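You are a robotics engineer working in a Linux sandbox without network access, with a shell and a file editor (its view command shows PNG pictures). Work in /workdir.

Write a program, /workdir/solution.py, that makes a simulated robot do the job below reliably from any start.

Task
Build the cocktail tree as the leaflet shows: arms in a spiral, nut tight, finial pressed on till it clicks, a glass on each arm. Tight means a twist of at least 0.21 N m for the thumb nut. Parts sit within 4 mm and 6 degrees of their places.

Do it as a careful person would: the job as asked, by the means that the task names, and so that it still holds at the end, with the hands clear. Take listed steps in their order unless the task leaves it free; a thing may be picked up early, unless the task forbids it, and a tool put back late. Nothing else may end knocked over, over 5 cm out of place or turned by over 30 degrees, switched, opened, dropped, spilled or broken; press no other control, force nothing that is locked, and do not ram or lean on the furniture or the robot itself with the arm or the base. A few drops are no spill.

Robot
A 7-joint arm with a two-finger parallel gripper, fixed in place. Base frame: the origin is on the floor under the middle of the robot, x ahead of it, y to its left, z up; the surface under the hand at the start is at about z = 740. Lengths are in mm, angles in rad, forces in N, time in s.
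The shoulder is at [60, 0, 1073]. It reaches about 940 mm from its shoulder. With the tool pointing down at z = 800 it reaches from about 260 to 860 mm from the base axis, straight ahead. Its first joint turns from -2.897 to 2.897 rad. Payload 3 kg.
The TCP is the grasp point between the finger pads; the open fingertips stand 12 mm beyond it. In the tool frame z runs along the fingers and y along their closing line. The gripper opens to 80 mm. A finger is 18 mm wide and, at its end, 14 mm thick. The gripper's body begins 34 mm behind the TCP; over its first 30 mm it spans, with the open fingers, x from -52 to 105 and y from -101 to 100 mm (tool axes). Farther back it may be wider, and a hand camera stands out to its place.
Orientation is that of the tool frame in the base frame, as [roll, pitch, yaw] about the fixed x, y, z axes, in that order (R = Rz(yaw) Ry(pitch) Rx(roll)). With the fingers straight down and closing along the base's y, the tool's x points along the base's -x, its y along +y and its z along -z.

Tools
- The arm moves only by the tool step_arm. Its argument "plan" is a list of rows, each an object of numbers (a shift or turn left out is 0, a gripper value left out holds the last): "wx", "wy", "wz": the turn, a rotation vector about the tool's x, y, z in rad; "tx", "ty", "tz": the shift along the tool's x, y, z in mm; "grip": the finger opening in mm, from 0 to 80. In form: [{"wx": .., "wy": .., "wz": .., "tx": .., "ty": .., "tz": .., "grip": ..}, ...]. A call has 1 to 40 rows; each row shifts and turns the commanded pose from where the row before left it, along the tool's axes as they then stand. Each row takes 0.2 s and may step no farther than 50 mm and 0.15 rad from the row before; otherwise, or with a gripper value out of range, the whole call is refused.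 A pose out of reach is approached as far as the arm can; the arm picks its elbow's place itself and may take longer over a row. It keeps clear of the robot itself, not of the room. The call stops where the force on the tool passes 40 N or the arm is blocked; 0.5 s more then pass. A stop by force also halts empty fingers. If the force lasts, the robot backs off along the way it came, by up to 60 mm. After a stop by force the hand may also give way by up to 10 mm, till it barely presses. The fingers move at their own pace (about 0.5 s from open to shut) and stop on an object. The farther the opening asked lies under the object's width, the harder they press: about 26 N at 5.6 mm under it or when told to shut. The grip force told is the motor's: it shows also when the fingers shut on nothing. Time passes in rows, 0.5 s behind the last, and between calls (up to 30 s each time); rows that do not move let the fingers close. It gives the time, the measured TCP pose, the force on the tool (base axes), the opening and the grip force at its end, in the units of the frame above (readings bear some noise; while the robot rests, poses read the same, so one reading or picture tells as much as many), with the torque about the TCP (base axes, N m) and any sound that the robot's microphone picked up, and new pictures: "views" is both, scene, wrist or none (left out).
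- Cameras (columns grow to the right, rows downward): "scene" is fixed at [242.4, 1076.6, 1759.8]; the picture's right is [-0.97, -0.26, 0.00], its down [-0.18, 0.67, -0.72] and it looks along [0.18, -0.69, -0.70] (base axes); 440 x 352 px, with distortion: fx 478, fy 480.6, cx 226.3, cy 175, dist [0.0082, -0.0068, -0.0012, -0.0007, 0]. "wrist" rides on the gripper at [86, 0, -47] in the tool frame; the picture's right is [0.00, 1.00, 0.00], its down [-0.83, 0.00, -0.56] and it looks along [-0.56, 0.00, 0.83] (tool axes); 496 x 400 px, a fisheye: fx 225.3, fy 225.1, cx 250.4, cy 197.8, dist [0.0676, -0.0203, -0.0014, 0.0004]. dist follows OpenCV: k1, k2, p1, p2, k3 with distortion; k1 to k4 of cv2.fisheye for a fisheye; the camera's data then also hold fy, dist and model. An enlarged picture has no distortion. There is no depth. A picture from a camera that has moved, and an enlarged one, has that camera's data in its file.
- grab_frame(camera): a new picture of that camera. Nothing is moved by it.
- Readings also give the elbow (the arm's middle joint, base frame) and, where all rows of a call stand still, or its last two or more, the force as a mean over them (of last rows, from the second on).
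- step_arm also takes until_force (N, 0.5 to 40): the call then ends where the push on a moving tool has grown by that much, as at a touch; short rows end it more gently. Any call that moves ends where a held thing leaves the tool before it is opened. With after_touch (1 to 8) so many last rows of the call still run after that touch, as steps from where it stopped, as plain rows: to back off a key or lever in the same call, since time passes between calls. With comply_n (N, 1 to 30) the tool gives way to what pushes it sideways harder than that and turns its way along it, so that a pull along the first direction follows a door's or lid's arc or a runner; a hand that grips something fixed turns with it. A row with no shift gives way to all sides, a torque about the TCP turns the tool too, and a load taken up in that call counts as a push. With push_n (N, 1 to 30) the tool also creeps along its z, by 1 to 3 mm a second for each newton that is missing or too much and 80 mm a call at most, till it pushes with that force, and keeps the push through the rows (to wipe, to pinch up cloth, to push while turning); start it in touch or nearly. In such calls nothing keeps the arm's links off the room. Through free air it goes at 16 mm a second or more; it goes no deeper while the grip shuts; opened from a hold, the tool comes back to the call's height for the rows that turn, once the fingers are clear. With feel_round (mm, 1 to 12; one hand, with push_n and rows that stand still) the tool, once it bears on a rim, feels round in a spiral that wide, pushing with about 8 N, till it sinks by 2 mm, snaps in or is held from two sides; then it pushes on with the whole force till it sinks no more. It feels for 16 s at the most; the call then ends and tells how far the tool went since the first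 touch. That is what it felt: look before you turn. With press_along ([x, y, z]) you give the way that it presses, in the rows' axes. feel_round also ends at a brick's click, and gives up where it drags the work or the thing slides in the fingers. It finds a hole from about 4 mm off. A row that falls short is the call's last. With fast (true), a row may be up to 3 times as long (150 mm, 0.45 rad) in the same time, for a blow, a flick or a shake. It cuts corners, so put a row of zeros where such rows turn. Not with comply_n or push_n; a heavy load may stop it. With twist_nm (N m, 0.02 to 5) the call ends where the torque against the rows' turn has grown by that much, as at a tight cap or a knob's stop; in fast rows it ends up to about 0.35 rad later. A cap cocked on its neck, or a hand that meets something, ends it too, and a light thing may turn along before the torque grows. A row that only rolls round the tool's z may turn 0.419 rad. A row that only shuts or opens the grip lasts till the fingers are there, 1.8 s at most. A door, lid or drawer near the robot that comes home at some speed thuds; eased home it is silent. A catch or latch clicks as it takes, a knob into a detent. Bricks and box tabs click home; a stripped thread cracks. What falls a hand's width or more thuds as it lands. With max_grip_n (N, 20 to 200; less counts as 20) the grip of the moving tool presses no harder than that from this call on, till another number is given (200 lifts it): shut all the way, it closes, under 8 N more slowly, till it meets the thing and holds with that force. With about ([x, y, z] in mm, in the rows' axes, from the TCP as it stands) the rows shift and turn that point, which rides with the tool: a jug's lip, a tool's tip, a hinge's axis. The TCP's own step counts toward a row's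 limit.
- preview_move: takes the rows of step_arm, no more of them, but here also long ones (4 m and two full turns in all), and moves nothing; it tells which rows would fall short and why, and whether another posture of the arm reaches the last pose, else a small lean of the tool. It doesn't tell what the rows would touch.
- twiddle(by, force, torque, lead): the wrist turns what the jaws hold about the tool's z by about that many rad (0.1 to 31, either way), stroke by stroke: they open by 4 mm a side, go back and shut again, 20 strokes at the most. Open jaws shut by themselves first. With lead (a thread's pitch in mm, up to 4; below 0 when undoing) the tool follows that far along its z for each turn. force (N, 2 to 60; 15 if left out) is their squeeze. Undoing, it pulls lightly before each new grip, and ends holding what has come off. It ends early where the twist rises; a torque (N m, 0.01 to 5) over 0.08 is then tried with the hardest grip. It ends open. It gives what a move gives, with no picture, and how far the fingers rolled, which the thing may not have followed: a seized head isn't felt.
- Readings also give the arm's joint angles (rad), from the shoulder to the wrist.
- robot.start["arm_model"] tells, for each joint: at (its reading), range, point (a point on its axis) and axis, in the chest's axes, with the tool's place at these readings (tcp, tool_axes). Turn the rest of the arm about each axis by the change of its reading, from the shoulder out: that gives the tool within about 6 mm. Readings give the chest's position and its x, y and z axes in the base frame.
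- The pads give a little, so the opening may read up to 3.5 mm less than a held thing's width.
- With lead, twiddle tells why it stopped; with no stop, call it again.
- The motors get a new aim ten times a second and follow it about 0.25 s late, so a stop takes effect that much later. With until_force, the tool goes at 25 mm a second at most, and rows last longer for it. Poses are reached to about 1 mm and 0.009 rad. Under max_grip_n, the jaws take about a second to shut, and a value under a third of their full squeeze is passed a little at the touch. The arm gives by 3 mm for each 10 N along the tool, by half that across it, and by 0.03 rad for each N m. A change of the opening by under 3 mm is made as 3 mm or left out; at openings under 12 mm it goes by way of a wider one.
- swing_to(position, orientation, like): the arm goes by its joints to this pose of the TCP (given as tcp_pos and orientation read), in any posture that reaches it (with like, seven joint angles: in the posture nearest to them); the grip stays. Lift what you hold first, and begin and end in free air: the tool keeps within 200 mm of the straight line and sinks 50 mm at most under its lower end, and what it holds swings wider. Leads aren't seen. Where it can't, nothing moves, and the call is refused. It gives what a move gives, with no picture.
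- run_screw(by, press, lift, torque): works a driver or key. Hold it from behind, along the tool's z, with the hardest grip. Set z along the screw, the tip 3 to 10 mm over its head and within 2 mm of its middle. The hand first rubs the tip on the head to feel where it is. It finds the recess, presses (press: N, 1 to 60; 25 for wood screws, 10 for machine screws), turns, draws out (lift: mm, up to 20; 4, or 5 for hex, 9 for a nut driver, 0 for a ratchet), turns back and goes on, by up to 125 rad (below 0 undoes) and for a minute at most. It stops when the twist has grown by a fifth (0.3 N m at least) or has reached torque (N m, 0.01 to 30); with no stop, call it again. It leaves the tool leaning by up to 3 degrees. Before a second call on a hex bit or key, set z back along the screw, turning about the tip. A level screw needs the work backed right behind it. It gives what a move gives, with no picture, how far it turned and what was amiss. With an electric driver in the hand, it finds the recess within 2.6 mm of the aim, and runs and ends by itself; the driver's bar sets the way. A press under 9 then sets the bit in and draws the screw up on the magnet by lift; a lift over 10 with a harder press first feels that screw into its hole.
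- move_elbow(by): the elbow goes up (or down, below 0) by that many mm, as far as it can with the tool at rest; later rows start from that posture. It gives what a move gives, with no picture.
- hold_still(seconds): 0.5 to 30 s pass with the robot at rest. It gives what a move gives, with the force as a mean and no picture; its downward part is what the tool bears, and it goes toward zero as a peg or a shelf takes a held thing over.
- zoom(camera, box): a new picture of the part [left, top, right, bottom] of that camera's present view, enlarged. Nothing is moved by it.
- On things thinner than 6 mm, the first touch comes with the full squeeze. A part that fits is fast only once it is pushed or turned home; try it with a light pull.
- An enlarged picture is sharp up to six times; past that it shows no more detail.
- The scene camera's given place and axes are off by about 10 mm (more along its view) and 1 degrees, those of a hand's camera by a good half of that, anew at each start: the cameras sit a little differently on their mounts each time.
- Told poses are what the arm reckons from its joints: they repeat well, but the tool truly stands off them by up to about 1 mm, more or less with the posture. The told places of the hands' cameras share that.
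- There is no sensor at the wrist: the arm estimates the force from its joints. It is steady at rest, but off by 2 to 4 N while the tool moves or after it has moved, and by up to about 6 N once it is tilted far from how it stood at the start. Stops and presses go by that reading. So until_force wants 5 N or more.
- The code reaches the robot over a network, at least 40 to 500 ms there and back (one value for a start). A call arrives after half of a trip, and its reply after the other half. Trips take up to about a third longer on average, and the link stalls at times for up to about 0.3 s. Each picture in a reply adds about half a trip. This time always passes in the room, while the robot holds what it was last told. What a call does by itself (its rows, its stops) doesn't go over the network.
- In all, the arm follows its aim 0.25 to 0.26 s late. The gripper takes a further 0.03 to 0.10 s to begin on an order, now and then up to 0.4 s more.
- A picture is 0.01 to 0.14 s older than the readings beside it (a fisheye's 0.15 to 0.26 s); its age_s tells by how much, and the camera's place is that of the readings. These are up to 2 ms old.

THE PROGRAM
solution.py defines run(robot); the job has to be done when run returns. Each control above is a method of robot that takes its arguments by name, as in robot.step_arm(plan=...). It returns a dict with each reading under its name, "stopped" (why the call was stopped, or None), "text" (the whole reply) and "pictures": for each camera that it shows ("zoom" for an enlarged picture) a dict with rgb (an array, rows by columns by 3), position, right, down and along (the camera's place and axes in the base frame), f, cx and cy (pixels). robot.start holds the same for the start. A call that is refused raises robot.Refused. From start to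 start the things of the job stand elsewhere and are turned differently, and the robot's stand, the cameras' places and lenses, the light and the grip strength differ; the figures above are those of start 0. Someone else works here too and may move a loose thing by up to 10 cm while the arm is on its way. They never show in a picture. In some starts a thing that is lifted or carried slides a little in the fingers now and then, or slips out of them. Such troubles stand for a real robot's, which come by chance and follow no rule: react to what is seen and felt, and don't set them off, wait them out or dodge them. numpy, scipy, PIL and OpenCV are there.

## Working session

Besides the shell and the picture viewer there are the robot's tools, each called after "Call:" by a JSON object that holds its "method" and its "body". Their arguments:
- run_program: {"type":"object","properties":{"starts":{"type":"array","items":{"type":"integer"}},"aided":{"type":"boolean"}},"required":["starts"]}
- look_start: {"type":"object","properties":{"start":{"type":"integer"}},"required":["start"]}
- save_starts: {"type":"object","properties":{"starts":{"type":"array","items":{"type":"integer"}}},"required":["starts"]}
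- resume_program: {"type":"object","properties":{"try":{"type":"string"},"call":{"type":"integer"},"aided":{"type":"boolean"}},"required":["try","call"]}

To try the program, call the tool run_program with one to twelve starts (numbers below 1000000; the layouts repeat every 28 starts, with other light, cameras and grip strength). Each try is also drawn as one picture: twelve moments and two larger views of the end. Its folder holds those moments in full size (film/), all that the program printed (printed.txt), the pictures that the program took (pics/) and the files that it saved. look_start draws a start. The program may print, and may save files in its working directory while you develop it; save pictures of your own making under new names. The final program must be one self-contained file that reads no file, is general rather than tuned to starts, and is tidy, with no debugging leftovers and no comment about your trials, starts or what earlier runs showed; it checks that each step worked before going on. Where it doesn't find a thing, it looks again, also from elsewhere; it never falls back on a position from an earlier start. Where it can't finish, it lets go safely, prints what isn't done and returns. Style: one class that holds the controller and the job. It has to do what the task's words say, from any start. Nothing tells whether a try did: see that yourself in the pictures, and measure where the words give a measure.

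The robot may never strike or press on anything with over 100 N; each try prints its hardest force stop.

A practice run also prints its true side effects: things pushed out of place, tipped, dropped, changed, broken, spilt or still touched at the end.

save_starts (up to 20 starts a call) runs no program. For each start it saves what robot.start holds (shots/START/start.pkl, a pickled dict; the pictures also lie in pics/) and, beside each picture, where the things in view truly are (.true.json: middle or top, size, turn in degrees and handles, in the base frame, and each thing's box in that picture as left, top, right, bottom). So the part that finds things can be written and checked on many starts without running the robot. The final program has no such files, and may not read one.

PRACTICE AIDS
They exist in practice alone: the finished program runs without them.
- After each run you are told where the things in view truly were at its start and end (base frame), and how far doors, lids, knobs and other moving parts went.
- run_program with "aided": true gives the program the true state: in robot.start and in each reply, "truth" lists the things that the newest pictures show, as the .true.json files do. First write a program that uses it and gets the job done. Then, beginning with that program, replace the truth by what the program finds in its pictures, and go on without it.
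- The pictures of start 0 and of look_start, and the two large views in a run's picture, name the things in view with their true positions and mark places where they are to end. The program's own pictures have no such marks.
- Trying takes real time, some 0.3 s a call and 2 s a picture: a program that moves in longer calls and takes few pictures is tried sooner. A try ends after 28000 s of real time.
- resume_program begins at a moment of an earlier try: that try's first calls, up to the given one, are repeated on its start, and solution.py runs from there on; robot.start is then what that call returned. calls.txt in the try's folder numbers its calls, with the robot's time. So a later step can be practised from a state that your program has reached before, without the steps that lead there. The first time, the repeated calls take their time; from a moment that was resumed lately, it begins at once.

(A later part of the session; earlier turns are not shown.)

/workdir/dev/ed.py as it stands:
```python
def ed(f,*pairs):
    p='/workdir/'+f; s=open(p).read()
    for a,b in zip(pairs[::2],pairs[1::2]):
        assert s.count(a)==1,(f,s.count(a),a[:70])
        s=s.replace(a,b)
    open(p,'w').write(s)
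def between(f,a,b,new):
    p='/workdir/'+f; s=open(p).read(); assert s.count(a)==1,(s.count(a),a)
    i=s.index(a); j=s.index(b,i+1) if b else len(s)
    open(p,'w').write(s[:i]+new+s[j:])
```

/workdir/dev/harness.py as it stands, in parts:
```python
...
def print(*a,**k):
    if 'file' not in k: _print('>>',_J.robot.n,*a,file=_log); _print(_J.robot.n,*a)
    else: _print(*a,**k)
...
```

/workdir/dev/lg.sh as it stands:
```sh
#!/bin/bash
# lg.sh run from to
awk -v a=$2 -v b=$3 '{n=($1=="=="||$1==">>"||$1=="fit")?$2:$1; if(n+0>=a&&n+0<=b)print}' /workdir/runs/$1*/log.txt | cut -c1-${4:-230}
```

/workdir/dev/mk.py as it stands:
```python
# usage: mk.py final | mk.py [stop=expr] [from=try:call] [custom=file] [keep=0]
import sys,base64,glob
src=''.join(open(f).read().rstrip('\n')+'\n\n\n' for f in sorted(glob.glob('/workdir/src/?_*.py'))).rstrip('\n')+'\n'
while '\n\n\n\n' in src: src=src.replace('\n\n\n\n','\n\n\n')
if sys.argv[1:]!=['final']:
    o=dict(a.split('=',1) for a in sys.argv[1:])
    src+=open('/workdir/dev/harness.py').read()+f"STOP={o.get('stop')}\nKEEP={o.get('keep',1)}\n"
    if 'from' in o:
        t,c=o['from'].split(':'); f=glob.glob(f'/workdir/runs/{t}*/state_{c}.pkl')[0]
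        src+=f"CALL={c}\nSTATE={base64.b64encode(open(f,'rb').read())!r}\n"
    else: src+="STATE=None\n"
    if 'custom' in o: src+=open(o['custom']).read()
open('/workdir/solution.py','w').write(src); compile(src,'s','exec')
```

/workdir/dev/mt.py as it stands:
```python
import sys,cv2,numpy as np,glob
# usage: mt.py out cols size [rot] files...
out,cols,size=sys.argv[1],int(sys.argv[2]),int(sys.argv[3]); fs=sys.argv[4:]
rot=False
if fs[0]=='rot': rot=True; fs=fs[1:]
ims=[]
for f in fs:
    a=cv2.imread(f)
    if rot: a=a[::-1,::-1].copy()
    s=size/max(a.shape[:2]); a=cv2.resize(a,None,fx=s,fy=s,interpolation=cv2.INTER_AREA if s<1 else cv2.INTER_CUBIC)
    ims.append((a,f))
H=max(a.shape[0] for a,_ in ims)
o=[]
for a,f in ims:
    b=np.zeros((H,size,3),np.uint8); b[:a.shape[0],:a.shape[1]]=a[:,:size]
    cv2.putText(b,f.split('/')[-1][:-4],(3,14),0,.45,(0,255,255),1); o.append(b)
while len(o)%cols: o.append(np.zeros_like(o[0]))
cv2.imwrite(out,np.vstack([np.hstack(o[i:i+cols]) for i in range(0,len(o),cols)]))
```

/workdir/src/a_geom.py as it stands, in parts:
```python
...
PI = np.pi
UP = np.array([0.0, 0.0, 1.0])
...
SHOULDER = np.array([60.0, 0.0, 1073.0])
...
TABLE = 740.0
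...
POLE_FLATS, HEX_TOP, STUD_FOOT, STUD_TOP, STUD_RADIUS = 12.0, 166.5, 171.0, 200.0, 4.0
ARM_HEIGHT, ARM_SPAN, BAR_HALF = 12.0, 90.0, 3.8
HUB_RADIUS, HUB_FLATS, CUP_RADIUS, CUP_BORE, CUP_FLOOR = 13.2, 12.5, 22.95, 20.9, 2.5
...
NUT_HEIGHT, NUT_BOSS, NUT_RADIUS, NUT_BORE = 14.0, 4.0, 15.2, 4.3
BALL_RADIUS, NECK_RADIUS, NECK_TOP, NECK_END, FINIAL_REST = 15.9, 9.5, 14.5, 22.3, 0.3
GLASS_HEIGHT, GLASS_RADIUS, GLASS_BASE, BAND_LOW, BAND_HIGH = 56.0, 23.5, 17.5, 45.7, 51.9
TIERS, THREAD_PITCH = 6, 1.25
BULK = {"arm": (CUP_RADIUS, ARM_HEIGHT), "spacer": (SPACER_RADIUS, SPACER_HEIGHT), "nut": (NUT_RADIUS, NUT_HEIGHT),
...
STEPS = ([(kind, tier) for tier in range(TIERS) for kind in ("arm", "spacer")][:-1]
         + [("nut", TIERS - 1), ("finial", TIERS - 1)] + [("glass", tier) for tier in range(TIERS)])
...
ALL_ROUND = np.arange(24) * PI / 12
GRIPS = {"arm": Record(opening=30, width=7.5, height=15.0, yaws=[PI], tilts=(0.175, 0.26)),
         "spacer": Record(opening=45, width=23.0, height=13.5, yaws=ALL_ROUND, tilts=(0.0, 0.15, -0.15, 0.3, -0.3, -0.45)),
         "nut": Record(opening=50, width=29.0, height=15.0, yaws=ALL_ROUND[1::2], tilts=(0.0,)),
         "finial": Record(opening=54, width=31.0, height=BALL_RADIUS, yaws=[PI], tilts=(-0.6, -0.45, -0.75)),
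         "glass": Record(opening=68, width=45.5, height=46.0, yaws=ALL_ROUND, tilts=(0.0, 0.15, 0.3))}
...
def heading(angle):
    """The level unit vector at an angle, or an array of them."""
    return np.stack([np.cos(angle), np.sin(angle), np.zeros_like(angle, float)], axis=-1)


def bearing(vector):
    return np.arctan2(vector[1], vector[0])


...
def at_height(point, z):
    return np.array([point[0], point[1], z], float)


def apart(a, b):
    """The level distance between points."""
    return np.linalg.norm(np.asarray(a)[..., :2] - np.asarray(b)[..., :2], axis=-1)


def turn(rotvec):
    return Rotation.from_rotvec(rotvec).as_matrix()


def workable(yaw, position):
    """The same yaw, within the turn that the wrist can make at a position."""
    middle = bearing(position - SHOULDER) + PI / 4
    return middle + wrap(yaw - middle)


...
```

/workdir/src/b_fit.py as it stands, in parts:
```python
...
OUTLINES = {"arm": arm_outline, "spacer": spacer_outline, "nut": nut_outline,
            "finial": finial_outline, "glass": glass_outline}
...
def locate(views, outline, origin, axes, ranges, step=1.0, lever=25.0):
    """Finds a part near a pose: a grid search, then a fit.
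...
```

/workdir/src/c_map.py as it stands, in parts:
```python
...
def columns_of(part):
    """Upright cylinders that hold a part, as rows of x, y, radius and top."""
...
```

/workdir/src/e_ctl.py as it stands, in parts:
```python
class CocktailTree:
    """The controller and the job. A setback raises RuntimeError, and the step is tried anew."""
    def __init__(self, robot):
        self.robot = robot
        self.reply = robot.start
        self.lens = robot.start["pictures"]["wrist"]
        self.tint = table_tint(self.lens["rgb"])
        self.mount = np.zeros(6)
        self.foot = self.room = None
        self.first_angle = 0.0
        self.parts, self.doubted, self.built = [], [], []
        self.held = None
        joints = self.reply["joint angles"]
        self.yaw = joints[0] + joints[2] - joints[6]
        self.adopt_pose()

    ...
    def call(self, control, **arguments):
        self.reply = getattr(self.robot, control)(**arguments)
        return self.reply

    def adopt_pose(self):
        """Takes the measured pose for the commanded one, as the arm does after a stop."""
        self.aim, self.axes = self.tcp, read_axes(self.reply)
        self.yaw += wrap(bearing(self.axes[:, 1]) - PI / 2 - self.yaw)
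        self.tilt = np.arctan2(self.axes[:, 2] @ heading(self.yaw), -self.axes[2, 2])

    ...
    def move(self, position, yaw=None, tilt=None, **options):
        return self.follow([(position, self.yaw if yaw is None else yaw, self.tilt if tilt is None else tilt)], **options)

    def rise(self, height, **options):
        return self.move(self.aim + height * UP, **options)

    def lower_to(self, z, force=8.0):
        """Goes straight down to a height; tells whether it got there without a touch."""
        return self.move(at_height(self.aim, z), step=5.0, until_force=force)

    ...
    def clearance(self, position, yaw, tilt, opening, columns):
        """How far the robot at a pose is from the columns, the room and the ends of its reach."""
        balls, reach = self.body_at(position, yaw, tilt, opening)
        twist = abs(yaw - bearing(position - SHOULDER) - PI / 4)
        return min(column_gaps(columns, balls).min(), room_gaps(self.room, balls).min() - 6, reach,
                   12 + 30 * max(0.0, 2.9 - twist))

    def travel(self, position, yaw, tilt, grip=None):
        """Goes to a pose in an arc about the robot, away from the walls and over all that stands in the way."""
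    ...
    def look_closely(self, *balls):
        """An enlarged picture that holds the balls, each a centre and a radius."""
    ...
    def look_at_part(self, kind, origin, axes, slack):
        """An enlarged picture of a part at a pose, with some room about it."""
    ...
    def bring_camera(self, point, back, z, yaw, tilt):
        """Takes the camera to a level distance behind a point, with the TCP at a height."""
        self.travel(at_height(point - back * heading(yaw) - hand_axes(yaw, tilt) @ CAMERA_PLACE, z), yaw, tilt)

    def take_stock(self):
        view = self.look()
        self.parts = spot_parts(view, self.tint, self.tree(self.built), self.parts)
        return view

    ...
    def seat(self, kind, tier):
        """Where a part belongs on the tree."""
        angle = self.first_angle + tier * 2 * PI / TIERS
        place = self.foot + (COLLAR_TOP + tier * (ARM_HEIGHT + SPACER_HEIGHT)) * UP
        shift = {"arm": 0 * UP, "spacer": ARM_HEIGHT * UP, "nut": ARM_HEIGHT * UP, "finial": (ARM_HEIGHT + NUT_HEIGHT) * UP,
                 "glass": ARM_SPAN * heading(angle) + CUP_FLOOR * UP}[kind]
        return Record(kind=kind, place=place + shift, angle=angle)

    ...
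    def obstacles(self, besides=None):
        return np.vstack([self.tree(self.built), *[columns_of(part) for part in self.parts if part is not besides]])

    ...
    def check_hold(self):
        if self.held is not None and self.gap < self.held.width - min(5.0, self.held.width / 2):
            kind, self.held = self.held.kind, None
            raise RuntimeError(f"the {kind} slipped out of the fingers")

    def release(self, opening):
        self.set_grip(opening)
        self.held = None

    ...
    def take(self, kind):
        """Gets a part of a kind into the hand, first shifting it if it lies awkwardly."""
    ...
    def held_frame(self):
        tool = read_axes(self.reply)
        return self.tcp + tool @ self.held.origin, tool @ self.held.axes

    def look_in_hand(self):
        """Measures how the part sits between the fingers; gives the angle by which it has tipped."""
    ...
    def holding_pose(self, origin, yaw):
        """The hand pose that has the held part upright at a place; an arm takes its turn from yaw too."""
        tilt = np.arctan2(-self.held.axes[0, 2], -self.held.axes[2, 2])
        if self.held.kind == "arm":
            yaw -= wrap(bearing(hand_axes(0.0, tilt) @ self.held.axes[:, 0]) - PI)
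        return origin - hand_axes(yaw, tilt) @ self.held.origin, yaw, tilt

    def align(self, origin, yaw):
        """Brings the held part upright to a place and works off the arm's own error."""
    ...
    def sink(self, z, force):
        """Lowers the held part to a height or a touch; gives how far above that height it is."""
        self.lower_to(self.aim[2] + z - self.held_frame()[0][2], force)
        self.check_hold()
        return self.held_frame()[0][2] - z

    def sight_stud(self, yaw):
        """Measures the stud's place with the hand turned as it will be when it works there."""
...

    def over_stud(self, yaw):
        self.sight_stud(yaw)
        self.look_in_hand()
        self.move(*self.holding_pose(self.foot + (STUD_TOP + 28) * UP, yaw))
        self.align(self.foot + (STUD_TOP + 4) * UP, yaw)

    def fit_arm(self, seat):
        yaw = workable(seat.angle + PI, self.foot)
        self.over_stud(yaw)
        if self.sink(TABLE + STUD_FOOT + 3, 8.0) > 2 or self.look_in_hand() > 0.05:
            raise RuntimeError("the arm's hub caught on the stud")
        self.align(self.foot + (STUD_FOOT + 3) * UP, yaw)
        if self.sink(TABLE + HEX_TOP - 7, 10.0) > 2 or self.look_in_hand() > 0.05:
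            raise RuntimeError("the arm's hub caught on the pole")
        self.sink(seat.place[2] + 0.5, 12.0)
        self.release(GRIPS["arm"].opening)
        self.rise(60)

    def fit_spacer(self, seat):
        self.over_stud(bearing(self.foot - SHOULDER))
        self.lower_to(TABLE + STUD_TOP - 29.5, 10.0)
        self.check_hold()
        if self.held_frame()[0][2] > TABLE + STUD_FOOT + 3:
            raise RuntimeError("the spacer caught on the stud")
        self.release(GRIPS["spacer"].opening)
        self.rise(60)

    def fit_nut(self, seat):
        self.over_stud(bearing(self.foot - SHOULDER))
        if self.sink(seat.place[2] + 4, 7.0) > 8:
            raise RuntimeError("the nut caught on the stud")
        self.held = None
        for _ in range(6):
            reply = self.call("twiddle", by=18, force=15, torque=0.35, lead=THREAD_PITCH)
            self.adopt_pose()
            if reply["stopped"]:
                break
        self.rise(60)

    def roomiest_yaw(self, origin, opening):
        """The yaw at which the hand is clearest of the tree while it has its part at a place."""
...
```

Call:
{"method": "resume_program", "body": {"try": "018_start0", "call": 332}}

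```text
start 0: the program ran to its end; ended at 1024 s after 134 calls; force stops 0; side effects: none; picture: runs/019_start0/film.png
truly, at the start (base frame, mm): tree arm middle [506.0, 488.0, 746.0], turned -107.0 degrees; banded shooter glass middle [408.0, -235.0, 768.0], turned 66.0 degrees; tree spacer middle [352.0, -143.0, 747.0], turned -42.0 degrees; tree arm middle [495.0, 315.0, 746.0], turned -116.0 degrees; banded shooter glass middle [647.0, -388.0, 768.0], turned -94.0 degrees; tree spacer middle [307.0, -76.0, 747.0], turned 42.0 degrees; tree arm middle [384.0, 93.0, 746.0], turned -125.0 degrees; banded shooter glass middle [384.0, -351.0, 768.0], turned 40.0 degrees; tree spacer middle [331.0, -35.0, 747.0], turned 144.0 degrees; tree arm middle [654.0, 409.0, 746.0], turned -37.0 degrees; banded shooter glass middle [539.0, -375.0, 768.0], turned 145.0 degrees; tree spacer middle [516.0, -447.0, 747.0], turned 134.0 degrees; tree arm middle [746.0, 257.0, 746.0], turned 17.0 degrees; banded shooter glass middle [643.0, -538.0, 768.0], turned -81.0 degrees; tree spacer middle [573.0, -313.0, 747.0], turned 126.0 degrees; tree arm middle [655.0, 105.0, 746.0], turned 52.0 degrees
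truly, at the end (base frame, mm): tree arm middle [522.0, 24.0, 880.0], turned 74.0 degrees; banded shooter glass middle [421.0, -49.0, 801.0], turned -53.0 degrees; tree spacer middle [508.0, -24.0, 815.0], turned -119.0 degrees; tree arm middle [495.0, -73.0, 802.0], turned -105.0 degrees; banded shooter glass middle [595.0, -1.0, 879.0], turned -3.0 degrees; tree spacer middle [509.0, -24.0, 841.0], turned -108.0 degrees; tree arm middle [460.0, -38.0, 776.0], turned -164.0 degrees; banded shooter glass middle [484.0, -111.0, 827.0], turned 55.0 degrees; tree spacer middle [509.0, -24.0, 789.0], turned 116.0 degrees; tree arm middle [557.0, -11.0, 854.0], turned 15.0 degrees; banded shooter glass middle [572.0, -88.0, 853.0], turned -155.0 degrees; tree spacer middle [508.0, -25.0, 893.0], turned -112.0 degrees; tree arm middle [544.0, -60.0, 828.0], turned -45.0 degrees; banded shooter glass middle [444.0, 40.0, 931.0], turned -82.0 degrees; tree spacer middle [508.0, -24.0, 867.0], turned -132.0 degrees; tree arm middle [472.0, 11.0, 906.0], turned 135.0 degrees
```

```bash
cd /workdir; dev/lg.sh 019 345 385 210; grep -E "is_seated|fit_glass|^==|^>>" runs/019_start0/log.txt | cut -c1-170 | tail -42
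```

```text
345 t811 set_grip<release<put_down p[573.8, 207.6, 756.7] F[-0.5, 2.5, -0.4] Mz-0.01 g54.3 e2 q[-0.1  0.4  0.3]  
346 t813 rise<put_down<take p[573.5, 207.2, 826.3] F[-1.3, 0.9, -1.7] Mz0.04 g54.3 e1 q[-0.1  0.4  0.4]  
347 t819 travel<reach_for<take p[573.3, 207.6, 915.1] F[3.0, 0.9, -2.6] Mz-0.1 g54.3 e3 q[-0.1 -1.3 -1.3]  
349 t822 travel<reach_for<take p[574.6, 207.8, 821.6] F[2.7, 1.8, -3.3] Mz-0.09 g54.3 e17 q[-0.2 -1.6 -0.9]  
   fit 350 ball locate_part share 0.82 at [572.96 207.33 755.92] d[-1.36 -0.88  0.02] w[ 0. -0. -0.]
   fit 350 finial <genexpr> share 0.94 at [573.05 207.29 755.96] d[ 0.07 -0.04 -0.06] w[-18.1   1.3  -0. ]
351 t825 descend<grab<take p[573.3, 207.2, 802.3] F[0.9, 0.9, -2.1] Mz-0.19 g54.3 e20 q[-0.2 -1.6 -0.8]  
352 t828 lower_to<descend<grab p[573.1, 207.4, 760.0] F[1.2, 1.0, -2.3] Mz-0.08 g54.3 e23 q[-0.2 -1.7 -0.7]  
353 t829 descend<grab<take p[573.5, 207.2, 757.2] F[1.4, 0.9, -2.3] Mz-0.14 g54.3 e24 q[-0.2 -1.8 -0.7]  
354 t831 set_grip<grab<take p[573.4, 207.3, 756.5] F[1.7, 0.4, -3.1] Mz-0.1 g30.5 e24 q[-0.2 -1.8 -0.7]  
== 354 check_hold () 03:12
355 t835 travel<fit_finial<_run_code p[507.4, -25.8, 983.1] F[1.0, 2.1, 0.9] Mz0.08 g30.5 e-5 q[-0.   0.1 -3. ]  
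   fit 356 finial look_in_hand share 0.92 at [507.29 -25.77 982.43] d[ 0.56 -0.01 -0.82] w[-0.   0.5  0. ]
357 t837 align<fit_finial<_run_code p[506.8, -26.1, 966.3] F[0.6, 0.6, 2.4] Mz-0.04 g30.5 e-6 q[-0.   0.1 -3. ]  
358 t838 align<fit_finial<_run_code p[507.4, -25.0, 966.0] F[0.8, 0.1, 1.3] Mz-0.05 g30.5 e-5 q[-0.   0.1 -3. ]  
   fit 359 finial look_in_hand share 0.90 at [507.75 -24.8  965.7 ] d[0.4  0.28 0.38] w[-0.1 -0.1 -0. ]
360 t840 lower_to<sink<fit_finial p[507.9, -24.8, 955.7] F[0.4, 1.0, 0.9] Mz-0.01 g30.5 e-6 q[-0.   0.1 -3. ] stopped in row 4: the force on the tool changed by as much as was asked; the commanded pose now lies
   fit 361 finial look_in_hand share 0.84 at [508.34 -24.66 955.43] d[ 0.1  -0.03  0.03] w[ 0.1  1.9 -0. ]
362 t843 lower_to<sink<fit_finial p[508.8, -25.2, 954.0] F[-0.2, 2.2, -1.2] Mz-0.02 g30.5 e-6 q[-0.   0.1 -3. ] stopped in row 4: the force on the tool changed by as much as was asked; the commanded pose now li
   fit 363 finial look_in_hand share 0.87 at [508.82 -25.23 953.86] d[-0.36 -0.27  0.11] w[-0.2  1.4  0. ]
364 t846 set_grip<release<fit_finial p[507.6, -24.4, 953.9] F[0.0, 1.6, -0.5] Mz-0.02 g54.3 e-6 q[-0.   0.1 -3. ]  
365 t847 rise<fit_finial<_run_code p[507.8, -24.8, 1024.2] F[-1.2, 2.5, -0.6] Mz0.0 g54.3 e-6 q[-0.   0.1 -3. ]  
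   fit 366 finial is_seated share 0.96 at [508.4  -24.97 953.81] d[-0.42 -0.38  5.51] w[ 0. -0. -0.]
== 366 do_step ('glass', 0) 03:45
367 t851 travel<reach_for<take p[406.5, -235.6, 915.7] F[0.7, 0.7, -1.9] Mz-0.02 g68.3 e-10 q[-0.3 -0.1 -3.2]  
369 t854 travel<reach_for<take p[406.4, -235.6, 851.1] F[-1.1, 0.0, -2.2] Mz0.06 g68.3 e8 q[-0.3  0.1 -3.3]  
   fit 370 glass locate_part share 0.80 at [ 406.4  -234.52  740.12] d[-0.85  1.    0.12] w[-0.  0. -0.]
371 t856 descend<grab<take p[404.6, -234.5, 830.9] F[0.1, 0.9, -1.7] Mz-0.04 g68.3 e14 q[-0.2  0.1 -3.3]  
372 t859 lower_to<descend<grab p[405.4, -234.1, 789.2] F[0.2, 2.0, 0.0] Mz-0.08 g68.3 e22 q[-0.2  0.2 -3.4]  
373 t860 descend<grab<take p[405.4, -234.1, 786.6] F[0.6, 1.8, 0.0] Mz-0.07 g68.3 e21 q[-0.2  0.2 -3.4]  
374 t862 set_grip<grab<take p[405.4, -234.0, 786.6] F[0.7, 1.8, 0.0] Mz-0.06 g45.6 e21 q[-0.2  0.2 -3.4]  
375 t868 travel<fit_glass<_p p[421.9, -48.7, 881.2] F[1.2, 0.4, -2.3] Mz-0.08 g45.6 e5 q[ 0.1  0.  -0.7]  
   fit 376 glass look_in_hand share 0.85 at [420.24 -49.57 835.89] d[ 0.53 -0.22  1.28] w[ 0.5 -0.1  0. ]
   fit 377 cup fit_glass share 0.90 at [420.51 -48.84 771.35] d[0.53 0.57 1.35] w[-0.  0.  0.]
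378 t871 align<fit_glass<_p p[422.3, -48.5, 833.3] F[2.2, 0.1, -2.0] Mz-0.14 g45.6 e-1 q[ 0.1 -0.  -0.7]  
379 t873 lower_to<sink<fit_glass p[422.0, -48.7, 819.2] F[1.2, 0.7, -1.1] Mz0.07 g45.6 e-3 q[ 0.1 -0.  -0.6] stopped in row 3: the force on the tool changed by as much as was asked; the commanded pose now lies 
380 t874 set_grip<release<fit_glass p[422.0, -48.7, 819.2] F[1.2, 0.6, -0.7] Mz0.07 g61.6 e-3 q[ 0.1 -0.  -0.6]  
381 t875 rise<fit_glass<_p p[421.9, -48.7, 890.0] F[0.2, 0.9, -2.1] Mz0.04 g61.6 e6 q[ 0.1  0.  -0.7]  
   fit 382 glass is_seated share 0.88 at [420.07 -49.47 773.99] d[1.12 1.07 1.49] w[-0.  0.  0.]
== 382 do_step ('glass', 1) 04:13
383 t880 travel<reach_for<take p[383.5, -352.3, 915.8] F[-1.1, 1.1, -1.8] Mz0.09 g67.8 e5 q[-0.3  0.  -1.4]  
385 t883 travel<reach_for<take p[383.7, -352.2, 852.1] F[2.0, 1.0, -0.7] Mz0.08 g67.8 e20 q[-0.3  0.1 -1.4]  
394 t897 align<fit_glass<_p p[484.7, -112.0, 857.4] F[1.1, 1.7, -2.7] Mz-0.09 g45.4 e1 q[-0.  0. -1.]  
395 t899 align<fit_glass<_p p[484.0, -110.8, 858.3] F[1.2, 1.4, -3.2] Mz-0.07 g45.4 e2 q[-0.  0. -1.]  
396 t900 lower_to<sink<fit_glass p[483.9, -110.8, 844.8] F[-0.1, 1.3, -0.8] Mz-0.04 g45.4 e2 q[-0.  0. -1.] stopped in row 3: the force on the tool changed by as much as 
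397 t902 set_grip<release<fit_glass p[483.9, -110.8, 844.8] F[-0.2, 1.3, -1.0] Mz-0.03 g62.2 e2 q[-0.  0. -1.]  
398 t903 rise<fit_glass<_p p[483.5, -110.9, 915.0] F[1.9, 2.1, -3.0] Mz-0.15 g62.2 e-0 q[-0.1 -0.  -1. ]  
   fit 399 glass is_seated share 0.86 at [ 483.61 -110.29  798.46] d[-1.28 -1.23 -0.04] w[-0. -0. -0.]
== 399 do_step ('glass', 2) 04:39
408 t922 travel<fit_glass<_p p[571.2, -88.2, 931.7] F[0.2, 0.9, -2.7] Mz-0.03 g45.4 e-4 q[ 0.1 -0.  -2. ]  
   fit 410 cup fit_glass share 0.88 at [570.61 -88.62 822.76] d[-0.58 -0.56  0.76] w[-0.1  0.2  0. ]
411 t925 align<fit_glass<_p p[570.4, -87.8, 882.9] F[0.7, 1.2, -3.0] Mz0.03 g45.4 e-7 q[ 0.1 -0.1 -2. ]  
412 t926 align<fit_glass<_p p[570.4, -87.8, 883.1] F[0.8, 1.2, -3.4] Mz0.01 g45.4 e-7 q[ 0.1 -0.1 -2. ]  
413 t927 align<fit_glass<_p p[571.0, -88.8, 884.0] F[1.2, 1.8, -3.5] Mz0.09 g45.4 e-7 q[ 0.1 -0.1 -2. ]  
414 t929 lower_to<sink<fit_glass p[571.6, -88.7, 870.5] F[0.6, 2.7, -3.1] Mz0.04 g45.4 e-8 q[ 0.1 -0.1 -2. ] stopped in row 3: the force on the tool changed by as much as
415 t931 set_grip<release<fit_glass p[571.5, -88.6, 870.5] F[0.2, 2.6, -3.3] Mz0.03 g62.2 e-8 q[ 0.1 -0.1 -2. ]  
416 t932 rise<fit_glass<_p p[570.7, -88.3, 940.6] F[2.3, 1.9, -2.3] Mz0.05 g62.2 e-4 q[ 0.1 -0.  -2. ]  
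   fit 417 glass is_seated share 0.89 at [570.94 -88.83 825.71] d[-0.19 -0.48  1.21] w[0. 0. 0.]
== 417 do_step ('glass', 3) 05:07
426 t953 travel<fit_glass<_p p[594.5, -1.5, 957.7] F[-0.1, 1.4, -2.4] Mz-0.01 g44.8 e-12 q[ 0.3 -0.1 -2.8]  
   fit 428 cup fit_glass share 0.87 at [594.03  -2.34 849.03] d[-0.89 -0.4   1.03] w[ 0.   0.3 -0. ]
429 t956 align<fit_glass<_p p[593.4, -2.0, 908.9] F[0.1, 0.0, -2.5] Mz0.02 g44.8 e-21 q[ 0.3 -0.1 -2.8]  
430 t958 lower_to<sink<fit_glass p[593.6, -2.3, 896.1] F[-0.2, 0.4, -0.5] Mz0.0 g44.8 e-23 q[ 0.3 -0.1 -2.8] stopped in row 3: the force on the tool changed by as much as
431 t960 set_grip<release<fit_glass p[593.6, -2.3, 896.1] F[-0.3, 0.3, -0.5] Mz-0.03 g61.9 e-23 q[ 0.3 -0.1 -2.8]  
432 t961 rise<fit_glass<_p p[593.1, -2.0, 966.0] F[-1.4, 1.3, -2.1] Mz0.0 g61.9 e-10 q[ 0.3 -0.1 -2.8]  
   fit 433 glass is_seated share 0.85 at [594.53  -2.31 851.99] d[-0.4  -0.5   1.49] w[ 0.  0. -0.]
== 433 do_step ('glass', 4) 05:36
442 t983 travel<fit_glass<_p p[531.2, 63.8, 980.8] F[1.8, 2.2, -1.0] Mz0.02 g44.8 e10 q[ 0.3  0.  -2. ]  
   fit 444 cup fit_glass share 0.84 at [531.6   61.58 874.88] d[-0.28 -0.49  0.88] w[ 0.1 -0.1  0. ]
445 t986 align<fit_glass<_p p[530.0, 61.7, 935.5] F[1.6, 1.5, -1.0] Mz0.01 g44.8 e1 q[ 0.3  0.  -2. ]  
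446 t987 align<fit_glass<_p p[531.3, 61.9, 935.6] F[1.7, 1.0, -1.5] Mz0.11 g44.8 e0 q[ 0.3  0.  -2. ]  
447 t989 lower_to<sink<fit_glass p[531.2, 62.1, 922.2] F[-0.5, 1.5, -0.7] Mz-0.02 g44.5 e-3 q[ 0.3 -0.  -2. ] stopped in row 3: the force on the tool changed by as much a
448 t990 set_grip<release<fit_glass p[531.2, 62.1, 922.2] F[-0.3, 1.3, -1.2] Mz0.0 g61.6 e-3 q[ 0.3 -0.  -2. ]  
449 t992 rise<fit_glass<_p p[530.8, 62.6, 992.8] F[1.0, -0.7, -1.8] Mz-0.11 g61.6 e12 q[ 0.3  0.1 -2. ]  
   fit 450 glass is_seated share 0.94 at [531.77  61.19 877.47] d[-0.61 -0.75  0.97] w[ 0. -0.  0.]
== 450 do_step ('glass', 5) 06:07
459 t1015 travel<fit_glass<_p p[444.0, 39.6, 1010.8] F[1.3, 0.3, -1.3] Mz-0.06 g45.6 e6 q[ 0.  -0.1  0.4]  
   fit 461 cup fit_glass share 0.89 at [443.72  38.53 900.91] d[0.21 0.54 0.91] w[ 0.1  0.1 -0. ]
462 t1018 align<fit_glass<_p p[443.2, 39.2, 961.5] F[0.0, 1.4, -2.6] Mz-0.23 g45.6 e6 q[ 0.1 -0.1  0.4]  
463 t1020 lower_to<sink<fit_glass p[444.0, 39.3, 948.7] F[0.9, 0.7, -1.0] Mz-0.05 g45.6 e6 q[ 0.1 -0.1  0.4] stopped in row 3: the force on the tool changed by as much as
464 t1022 set_grip<release<fit_glass p[444.0, 39.3, 948.6] F[1.1, 0.9, -1.5] Mz-0.07 g61.6 e6 q[ 0.1 -0.1  0.4]  
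465 t1023 rise<fit_glass<_p p[443.7, 39.0, 1018.7] F[-1.1, 0.6, -2.5] Mz-0.09 g61.6 e6 q[ 0.  -0.1  0.4]  
   fit 466 glass is_seated share 0.84 at [444.29  39.19 902.57] d[ 0.27 -0.33  0.07] w[ 0. -0.  0.]
== 466 check_hold () 06:36
```

View /workdir/runs/019_start0/film.png

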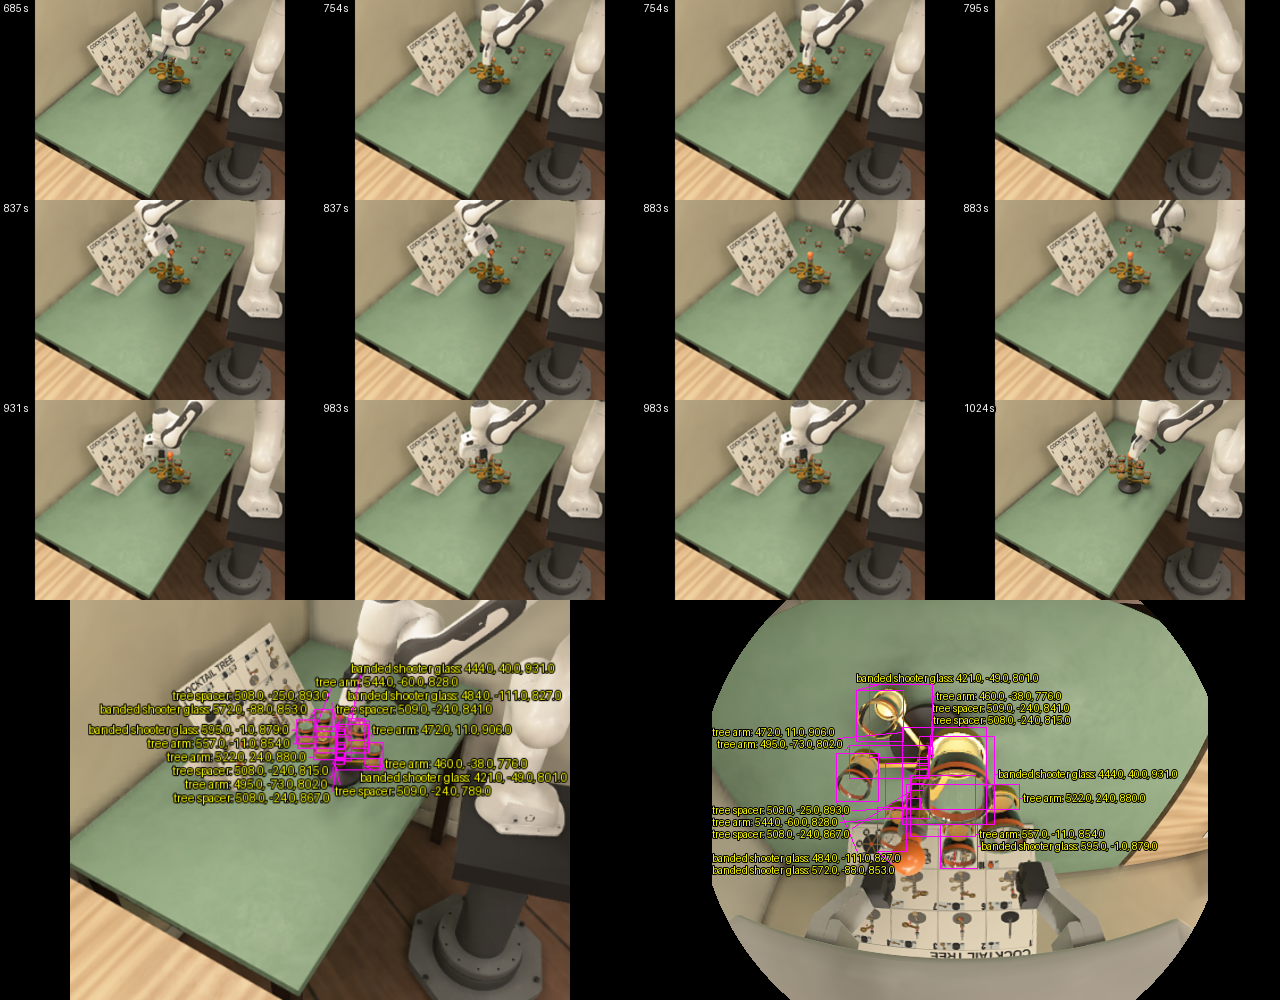

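```bash
cd /workdir; dev/lg.sh 019 360 364 600; grep -c heard runs/019_start0/log.txt; grep heard runs/019_start0/log.txt | cut -c1-40,200-500; python3 dev/mt.py v/a.png 4 320 runs/019_start0/fits/{359,361,363,366}_finial.jpg; tail -5 runs/019_start0/printed.txt; ls runs/019_start0/film
```

```text
360 t840 lower_to<sink<fit_finial p[507.9, -24.8, 955.7] F[0.4, 1.0, 0.9] Mz-0.01 g30.5 e-6 q[-0.   0.1 -3. ] stopped in row 4: the force on the tool changed by as much as was asked; the commanded pose now lies on the row's line, as far along as the tool got 
   fit 361 finial look_in_hand share 0.84 at [508.34 -24.66 955.43] d[ 0.1  -0.03  0.03] w[ 0.1  1.9 -0. ]
362 t843 lower_to<sink<fit_finial p[508.8, -25.2, 954.0] F[-0.2, 2.2, -1.2] Mz-0.02 g30.5 e-6 q[-0.   0.1 -3. ] stopped in row 4: the force on the tool changed by as much as was asked; the commanded pose now lies on the row's line, as far along as the tool got ['heard: snap']
   fit 363 finial look_in_hand share 0.87 at [508.82 -25.23 953.86] d[-0.36 -0.27  0.11] w[-0.2  1.4  0. ]
364 t846 set_grip<release<fit_finial p[507.6, -24.4, 953.9] F[0.0, 1.6, -0.5] Mz-0.02 g54.3 e-6 q[-0.   0.1 -3. ]  
1
362 t843 lower_to<sink<fit_finial p[508.pose now lies on the row's line, as far along as the tool got ['heard: snap']
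00_685s.png
01_754s.png
02_754s.png
03_795s.png
04_837s.png
05_837s.png
06_883s.png
07_883s.png
08_931s.png
09_983s.png
10_983s.png
11_1024s.png
```

View /workdir/v/a.png

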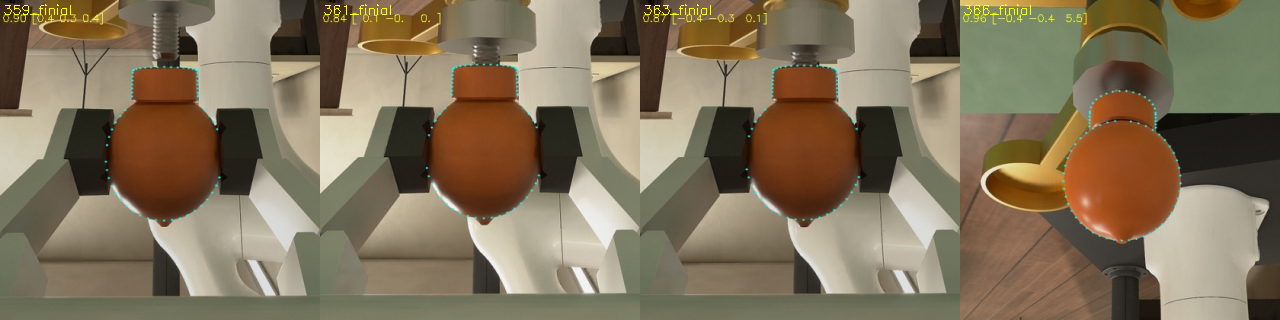

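```bash
cd /workdir; grep -h -E "twiddle|fit_nut|rolled" runs/01[5-8]_start0/log.txt | cut -c1-520 | tail -12; grep -E "twiddle" runs/019_start0/calls.txt | cut -c1-200; tail -3 runs/019_start0/calls.txt | cut -c1-300
```

```text
323 t668 _run_code<_run_module_as_main p[508.5, -24.9, 935.5] F[0.2, 1.0, -2.6] Mz-0.07 g42.3 e-178 q[ 2.5 -0.8  0.9 -0. ]  ['fingers rolled: 12.008', 'strokes: 6']
fingers rolled: 12.008
324 t686 _run_code<_run_module_as_main p[507.7, -25.1, 929.7] F[-0.5, 2.2, -2.4] Mz-0.13 g43.4 e2 q[0.1 0.  1.7]  ['fingers rolled: 17.453', 'strokes: 7']
fingers rolled: 17.453
strokes: 7 {'stopped': None, 'time_s': 686.4, 'tcp_pos': [507.7, -25.1, 929.7], 'orientation': [3.136, 0.002, 1.344], 'ft_force': [-0.5, 2.2, -2.4], 'mean force': [-0.51, 2.18, -2.48], 'moment': [-0.25, -0.13, -0.13], 'finger_gap': 43.4, 'grip_force': 0.0, 'joint angles': [-0.117, -0.063, 0.061, 2.559, 0.002, 0.641, 1.742], 'elbow': [122.8, -2.0, 1393.9], 'chest position': [0.0, 0.1, 1073.1], 'chest axes': [[1.0, 0.0, 0.0], [0.0, 1.0, 0.0], [0.0, 0.0, 1.0]], 'fingers rolled': 17.453, 'strokes': 7}
326 t754 _run_code<_run_module_as_main p[507.8, -25.0, 926.3] F[-0.1, 0.8, -1.8] Mz-0.16 g42.6 e-0 q[-0. -0. -0.]  ['fingers rolled: 17.0', 'strokes: 7']
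328 t780 _run_code<_run_module_as_main p[507.6, -25.1, 925.3] F[0.8, 1.9, -2.2] Mz-0.17 g43.1 e-0 q[-0.  -0.  -0.2] the twist at the wrist rose to the torque asked for ['fingers rolled: 3.7', 'strokes: 4']
{'stopped': 'the twist at the wrist rose to the torque asked for', 'time_s': 780.4, 'tcp_pos': [507.6, -25.1, 925.3], 'orientation': [-3.128, -0.014, -2.95], 'ft_force': [0.8, 1.9, -2.2], 'mean force': [0.87, 1.93, -2.14], 'moment': [-0.29, -0.13, -0.17], 'finger_gap': 43.1, 'grip_force': 0.0, 'joint angles': [-0.03, -0.049, -0.024, 2.552, -0.031, 0.648, -0.22], 'elbow': [127.1, -4.2, 1392.9], 'chest position': [0.0, 0.1, 1073.1], 'chest axes': [[1.0, 0.0, 0.0], [0.0, 1.0, 0.0], [0.0, 0.0, 1.0]], 'fingers rolled': 
324 684.6 s twiddle
326 753.9 s twiddle
328 780.4 s twiddle
464 1021.6 s step_arm
465 1023.1 s step_arm
466 1023.6 s zoom
```

```bash
cd /workdir; cat > /tmp/e.py <<'E'
exec(open('/workdir/dev/ed.py').read())
ed('src/a_geom.py','width=29.0, height=15.0','width=29.0, height=17.0',
 'TIERS, THREAD_PITCH = 6, 1.25','TIERS, THREAD_PITCH, NUT_TORQUE, FINIAL_HOME = 6, 1.25, 0.33, 213.9')
ed('src/e_ctl.py','''        shift = {"arm": 0 * UP, "spacer": ARM_HEIGHT * UP, "nut": ARM_HEIGHT * UP, "finial": (ARM_HEIGHT + NUT_HEIGHT) * UP,
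                 "glass": ARM_SPAN * heading(angle) + CUP_FLOOR * UP}[kind]''','''        shift = {"arm": 0 * UP, "spacer": ARM_HEIGHT * UP, "nut": ARM_HEIGHT * UP,
                 "finial": (TABLE + FINIAL_HOME - BALL_RADIUS - place[2]) * UP,
                 "glass": ARM_SPAN * heading(angle) + CUP_FLOOR * UP}[kind]''',
 '''        self.held = None
        joints =''','''        self.held = None
        self.at_tree = self.clicked = False
        joints =''')
between('src/e_ctl.py','    def over_stud(self','class XXX' if 0 else None,'''    def over_stud(self, yaw):
        self.sight_stud(yaw)
        self.look_in_hand()
        self.at_tree = True
        self.move(*self.holding_pose(self.foot + (STUD_TOP + 28) * UP, yaw))
        self.align(self.foot + (STUD_TOP + 4) * UP, yaw)

    def let_go(self, opening):
        self.release(opening)
        self.rise(60)

    def fit_arm(self, seat):
        yaw = workable(seat.angle + PI, self.foot)
        self.over_stud(yaw)
        if self.sink(TABLE + STUD_FOOT + 3, 8.0) > 2 or self.look_in_hand() > 0.05:
            raise RuntimeError("the arm's hub caught on the stud")
        self.align(self.foot + (STUD_FOOT + 3) * UP, yaw)
        if self.sink(TABLE + HEX_TOP - 7, 10.0) > 2 or self.look_in_hand() > 0.05:
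            raise RuntimeError("the arm's hub caught on the pole")
        for _ in range(3):
            if self.sink(seat.place[2] + 0.5, 12.0) < 4:
                break
            self.look_in_hand()
            self.align(at_height(self.foot, self.held_frame()[0][2] + 1), yaw)
        self.let_go(GRIPS["arm"].opening)

    def fit_spacer(self, seat):
        self.over_stud(bearing(self.foot - SHOULDER))
        self.lower_to(TABLE + STUD_TOP - 29.5, 10.0)
        self.check_hold()
        if self.held_frame()[0][2] > TABLE + STUD_FOOT + 3:
            raise RuntimeError("the spacer caught on the stud")
        self.let_go(GRIPS["spacer"].opening)

    def fit_nut(self, seat):
        self.over_stud(bearing(self.foot - SHOULDER))
        if self.sink(seat.place[2] + 4, 7.0) > 8:
            raise RuntimeError("the nut caught on the stud")
        self.held = None
        self.tighten()

    def tighten(self):
        """Runs down the nut that is between the fingers, until it stands the twist twice over."""
        stops = 0
        for _ in range(7):
            reply = self.call("twiddle", by=17, force=15, torque=NUT_TORQUE, lead=THREAD_PITCH)
            self.adopt_pose()
            stops = stops + 1 if "twist" in (reply["stopped"] or "") else 0
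            if stops > 1 and reply["fingers rolled"] < 2:
                return self.let_go(GRIPS["nut"].opening)
        raise RuntimeError("the nut does not come tight")

    def roomiest_yaw(self, origin, opening):
        """The yaw at which the hand is clearest of the tree while it has its part at a place."""
        columns = np.vstack([columns_of(self.seat(*step)) for step in self.built if step[0] in ("arm", "glass")])
        if self.held.kind == "glass":
            columns = self.obstacles()
        return max(workable(ALL_ROUND, origin), key=lambda yaw: min(
            self.clearance(*self.holding_pose(origin, yaw), opening, columns), 25) - abs(yaw - self.yaw))

    def fit_finial(self, seat):
        home = TABLE + FINIAL_HOME
        above = self.foot + (STUD_TOP + NECK_END) * UP
        yaw = self.roomiest_yaw(at_height(self.foot, home), GRIPS["finial"].opening)
        self.travel(*self.holding_pose(above + 22 * UP, yaw))
        self.at_tree = True
        for ahead, aside in ((0, 0), (1.5, 0), (-1.5, 0), (0, 1.5), (0, -1.5)):
            self.look_in_hand()
            self.align(above + ahead * heading(yaw) + aside * heading(yaw + PI / 2) + 4 * UP, yaw)
            if self.sink(home - 2, 8.0) < 6:
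                break
            self.rise(8)
        else:
            raise RuntimeError("the finial caught on the stud")
        for force in (22.0, 32.0):
            if not self.clicked:
                self.sink(home - 12, force)
        self.let_go(GRIPS["finial"].opening)

    def fit_glass(self, seat):
        yaw = self.roomiest_yaw(seat.place, 62)
        self.travel(*self.holding_pose(seat.place + 62 * UP, yaw))
        self.look_in_hand()
        axes = turn(seat.angle * UP)
        view = self.look_closely((seat.place, CUP_RADIUS + 12))
        fit = locate([view], cup_outline, seat.place - CUP_FLOOR * UP, axes, [6, 6, 1.5, 0.01, 0.03, 0], 1.2)
        if fit.share < 0.4:
            raise RuntimeError("the arm's cup is not where it should be")
        floor = fit.origin + CUP_FLOOR * UP
        self.at_tree = True
        self.align(floor + 14 * UP, yaw)
        if self.sink(floor[2] - 0.5, 6.0) > 5:
            raise RuntimeError("the glass caught on the cup's rim")
        self.let_go(62)

    def shows_seated(self, seat):
        """Whether a part shows at its seat in a picture from where the hand is."""
        axes = turn(seat.angle * UP)
        origin = seat.place + (seat.kind == "finial") * BALL_RADIUS * UP
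        view = self.look_at_part(seat.kind, origin, axes, 10)
        spin = 0.05 if seat.kind == "arm" else 0
        fit = locate([view], OUTLINES[seat.kind], origin, axes, [1.5, 1.5, 7, 0, 2 * spin, spin], 1.2, 50)
        return fit.share > 0.45 and np.linalg.norm(fit.origin - origin) < 5.5

    def is_seated(self, seat):
        """Looks for a part at its seat, from several sides if need be."""
        if self.shows_seated(seat):
            return True
        for aside in (0.0, 1.2, -1.2):
            self.bring_camera(seat.place, 70, TABLE + STUD_TOP + 60, bearing(self.foot - SHOULDER) + aside, 0.0)
            if self.shows_seated(seat):
                return True
        return False

    def do_step(self, kind, tier):
        if self.held is not None or not self.at_tree:
            if self.held is None:
                self.take(kind)
            getattr(self, f"fit_{kind}")(self.seat(kind, tier))
        seated = self.is_seated(self.seat(kind, tier))
        self.at_tree = False
        if not seated:
            raise RuntimeError(f"the {kind} is not on its seat")
        self.built.append((kind, tier))

    def recover(self):
        """Draws the hand up and out of a setback, and looks at the table."""
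        if self.foot is None:
            return
        self.rise(max(0.0, TABLE + (STUD_TOP + 45 if apart(self.aim, self.foot) < 130 else 180) - self.aim[2]))
        if self.held is None and self.room.walls:
            self.take_stock()

    def persist(self, action, *arguments):
        for attempt in range(6):
            try:
                return action(*arguments)
            except RuntimeError as setback:
                if attempt == 5:
                    raise
                print(f"Trying again: {setback}.")
                self.recover()

    def withdraw(self):
        azimuth = bearing(self.foot - SHOULDER)
        self.travel(at_height(SHOULDER + 380 * heading(azimuth), TABLE + 320), azimuth, 0.0, grip=80)

    def build(self):
        try:
            for action in (self.find_foot, self.calibrate, self.read_hexagon, self.survey, self.make_room):
                self.persist(action)
            for step in STEPS:
                self.persist(self.do_step, *step)
            self.persist(self.withdraw)
            print("The cocktail tree is built.")
        except RuntimeError as setback:
            missing = ", ".join(f"{kind} {tier + 1}" for kind, tier in STEPS if (kind, tier) not in self.built)
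            print(f"Stopped, as {setback}. Not done: {missing}.")


def run(robot):
    CocktailTree(robot).build()
''')
ed('src/e_ctl.py','''        self.reply = getattr(self.robot, control)(**arguments)
''','''        self.reply = getattr(self.robot, control)(**arguments)
        self.clicked |= "heard" in self.reply["text"] and "snap" in self.reply["text"]
''')
E
python3 /tmp/e.py; python3 dev/mk.py; df -h /workdir | tail -1; du -sh runs/019_start0
```

```text
/dev/vda        252G  1.8G   80G   3% /
31M	runs/019_start0
```

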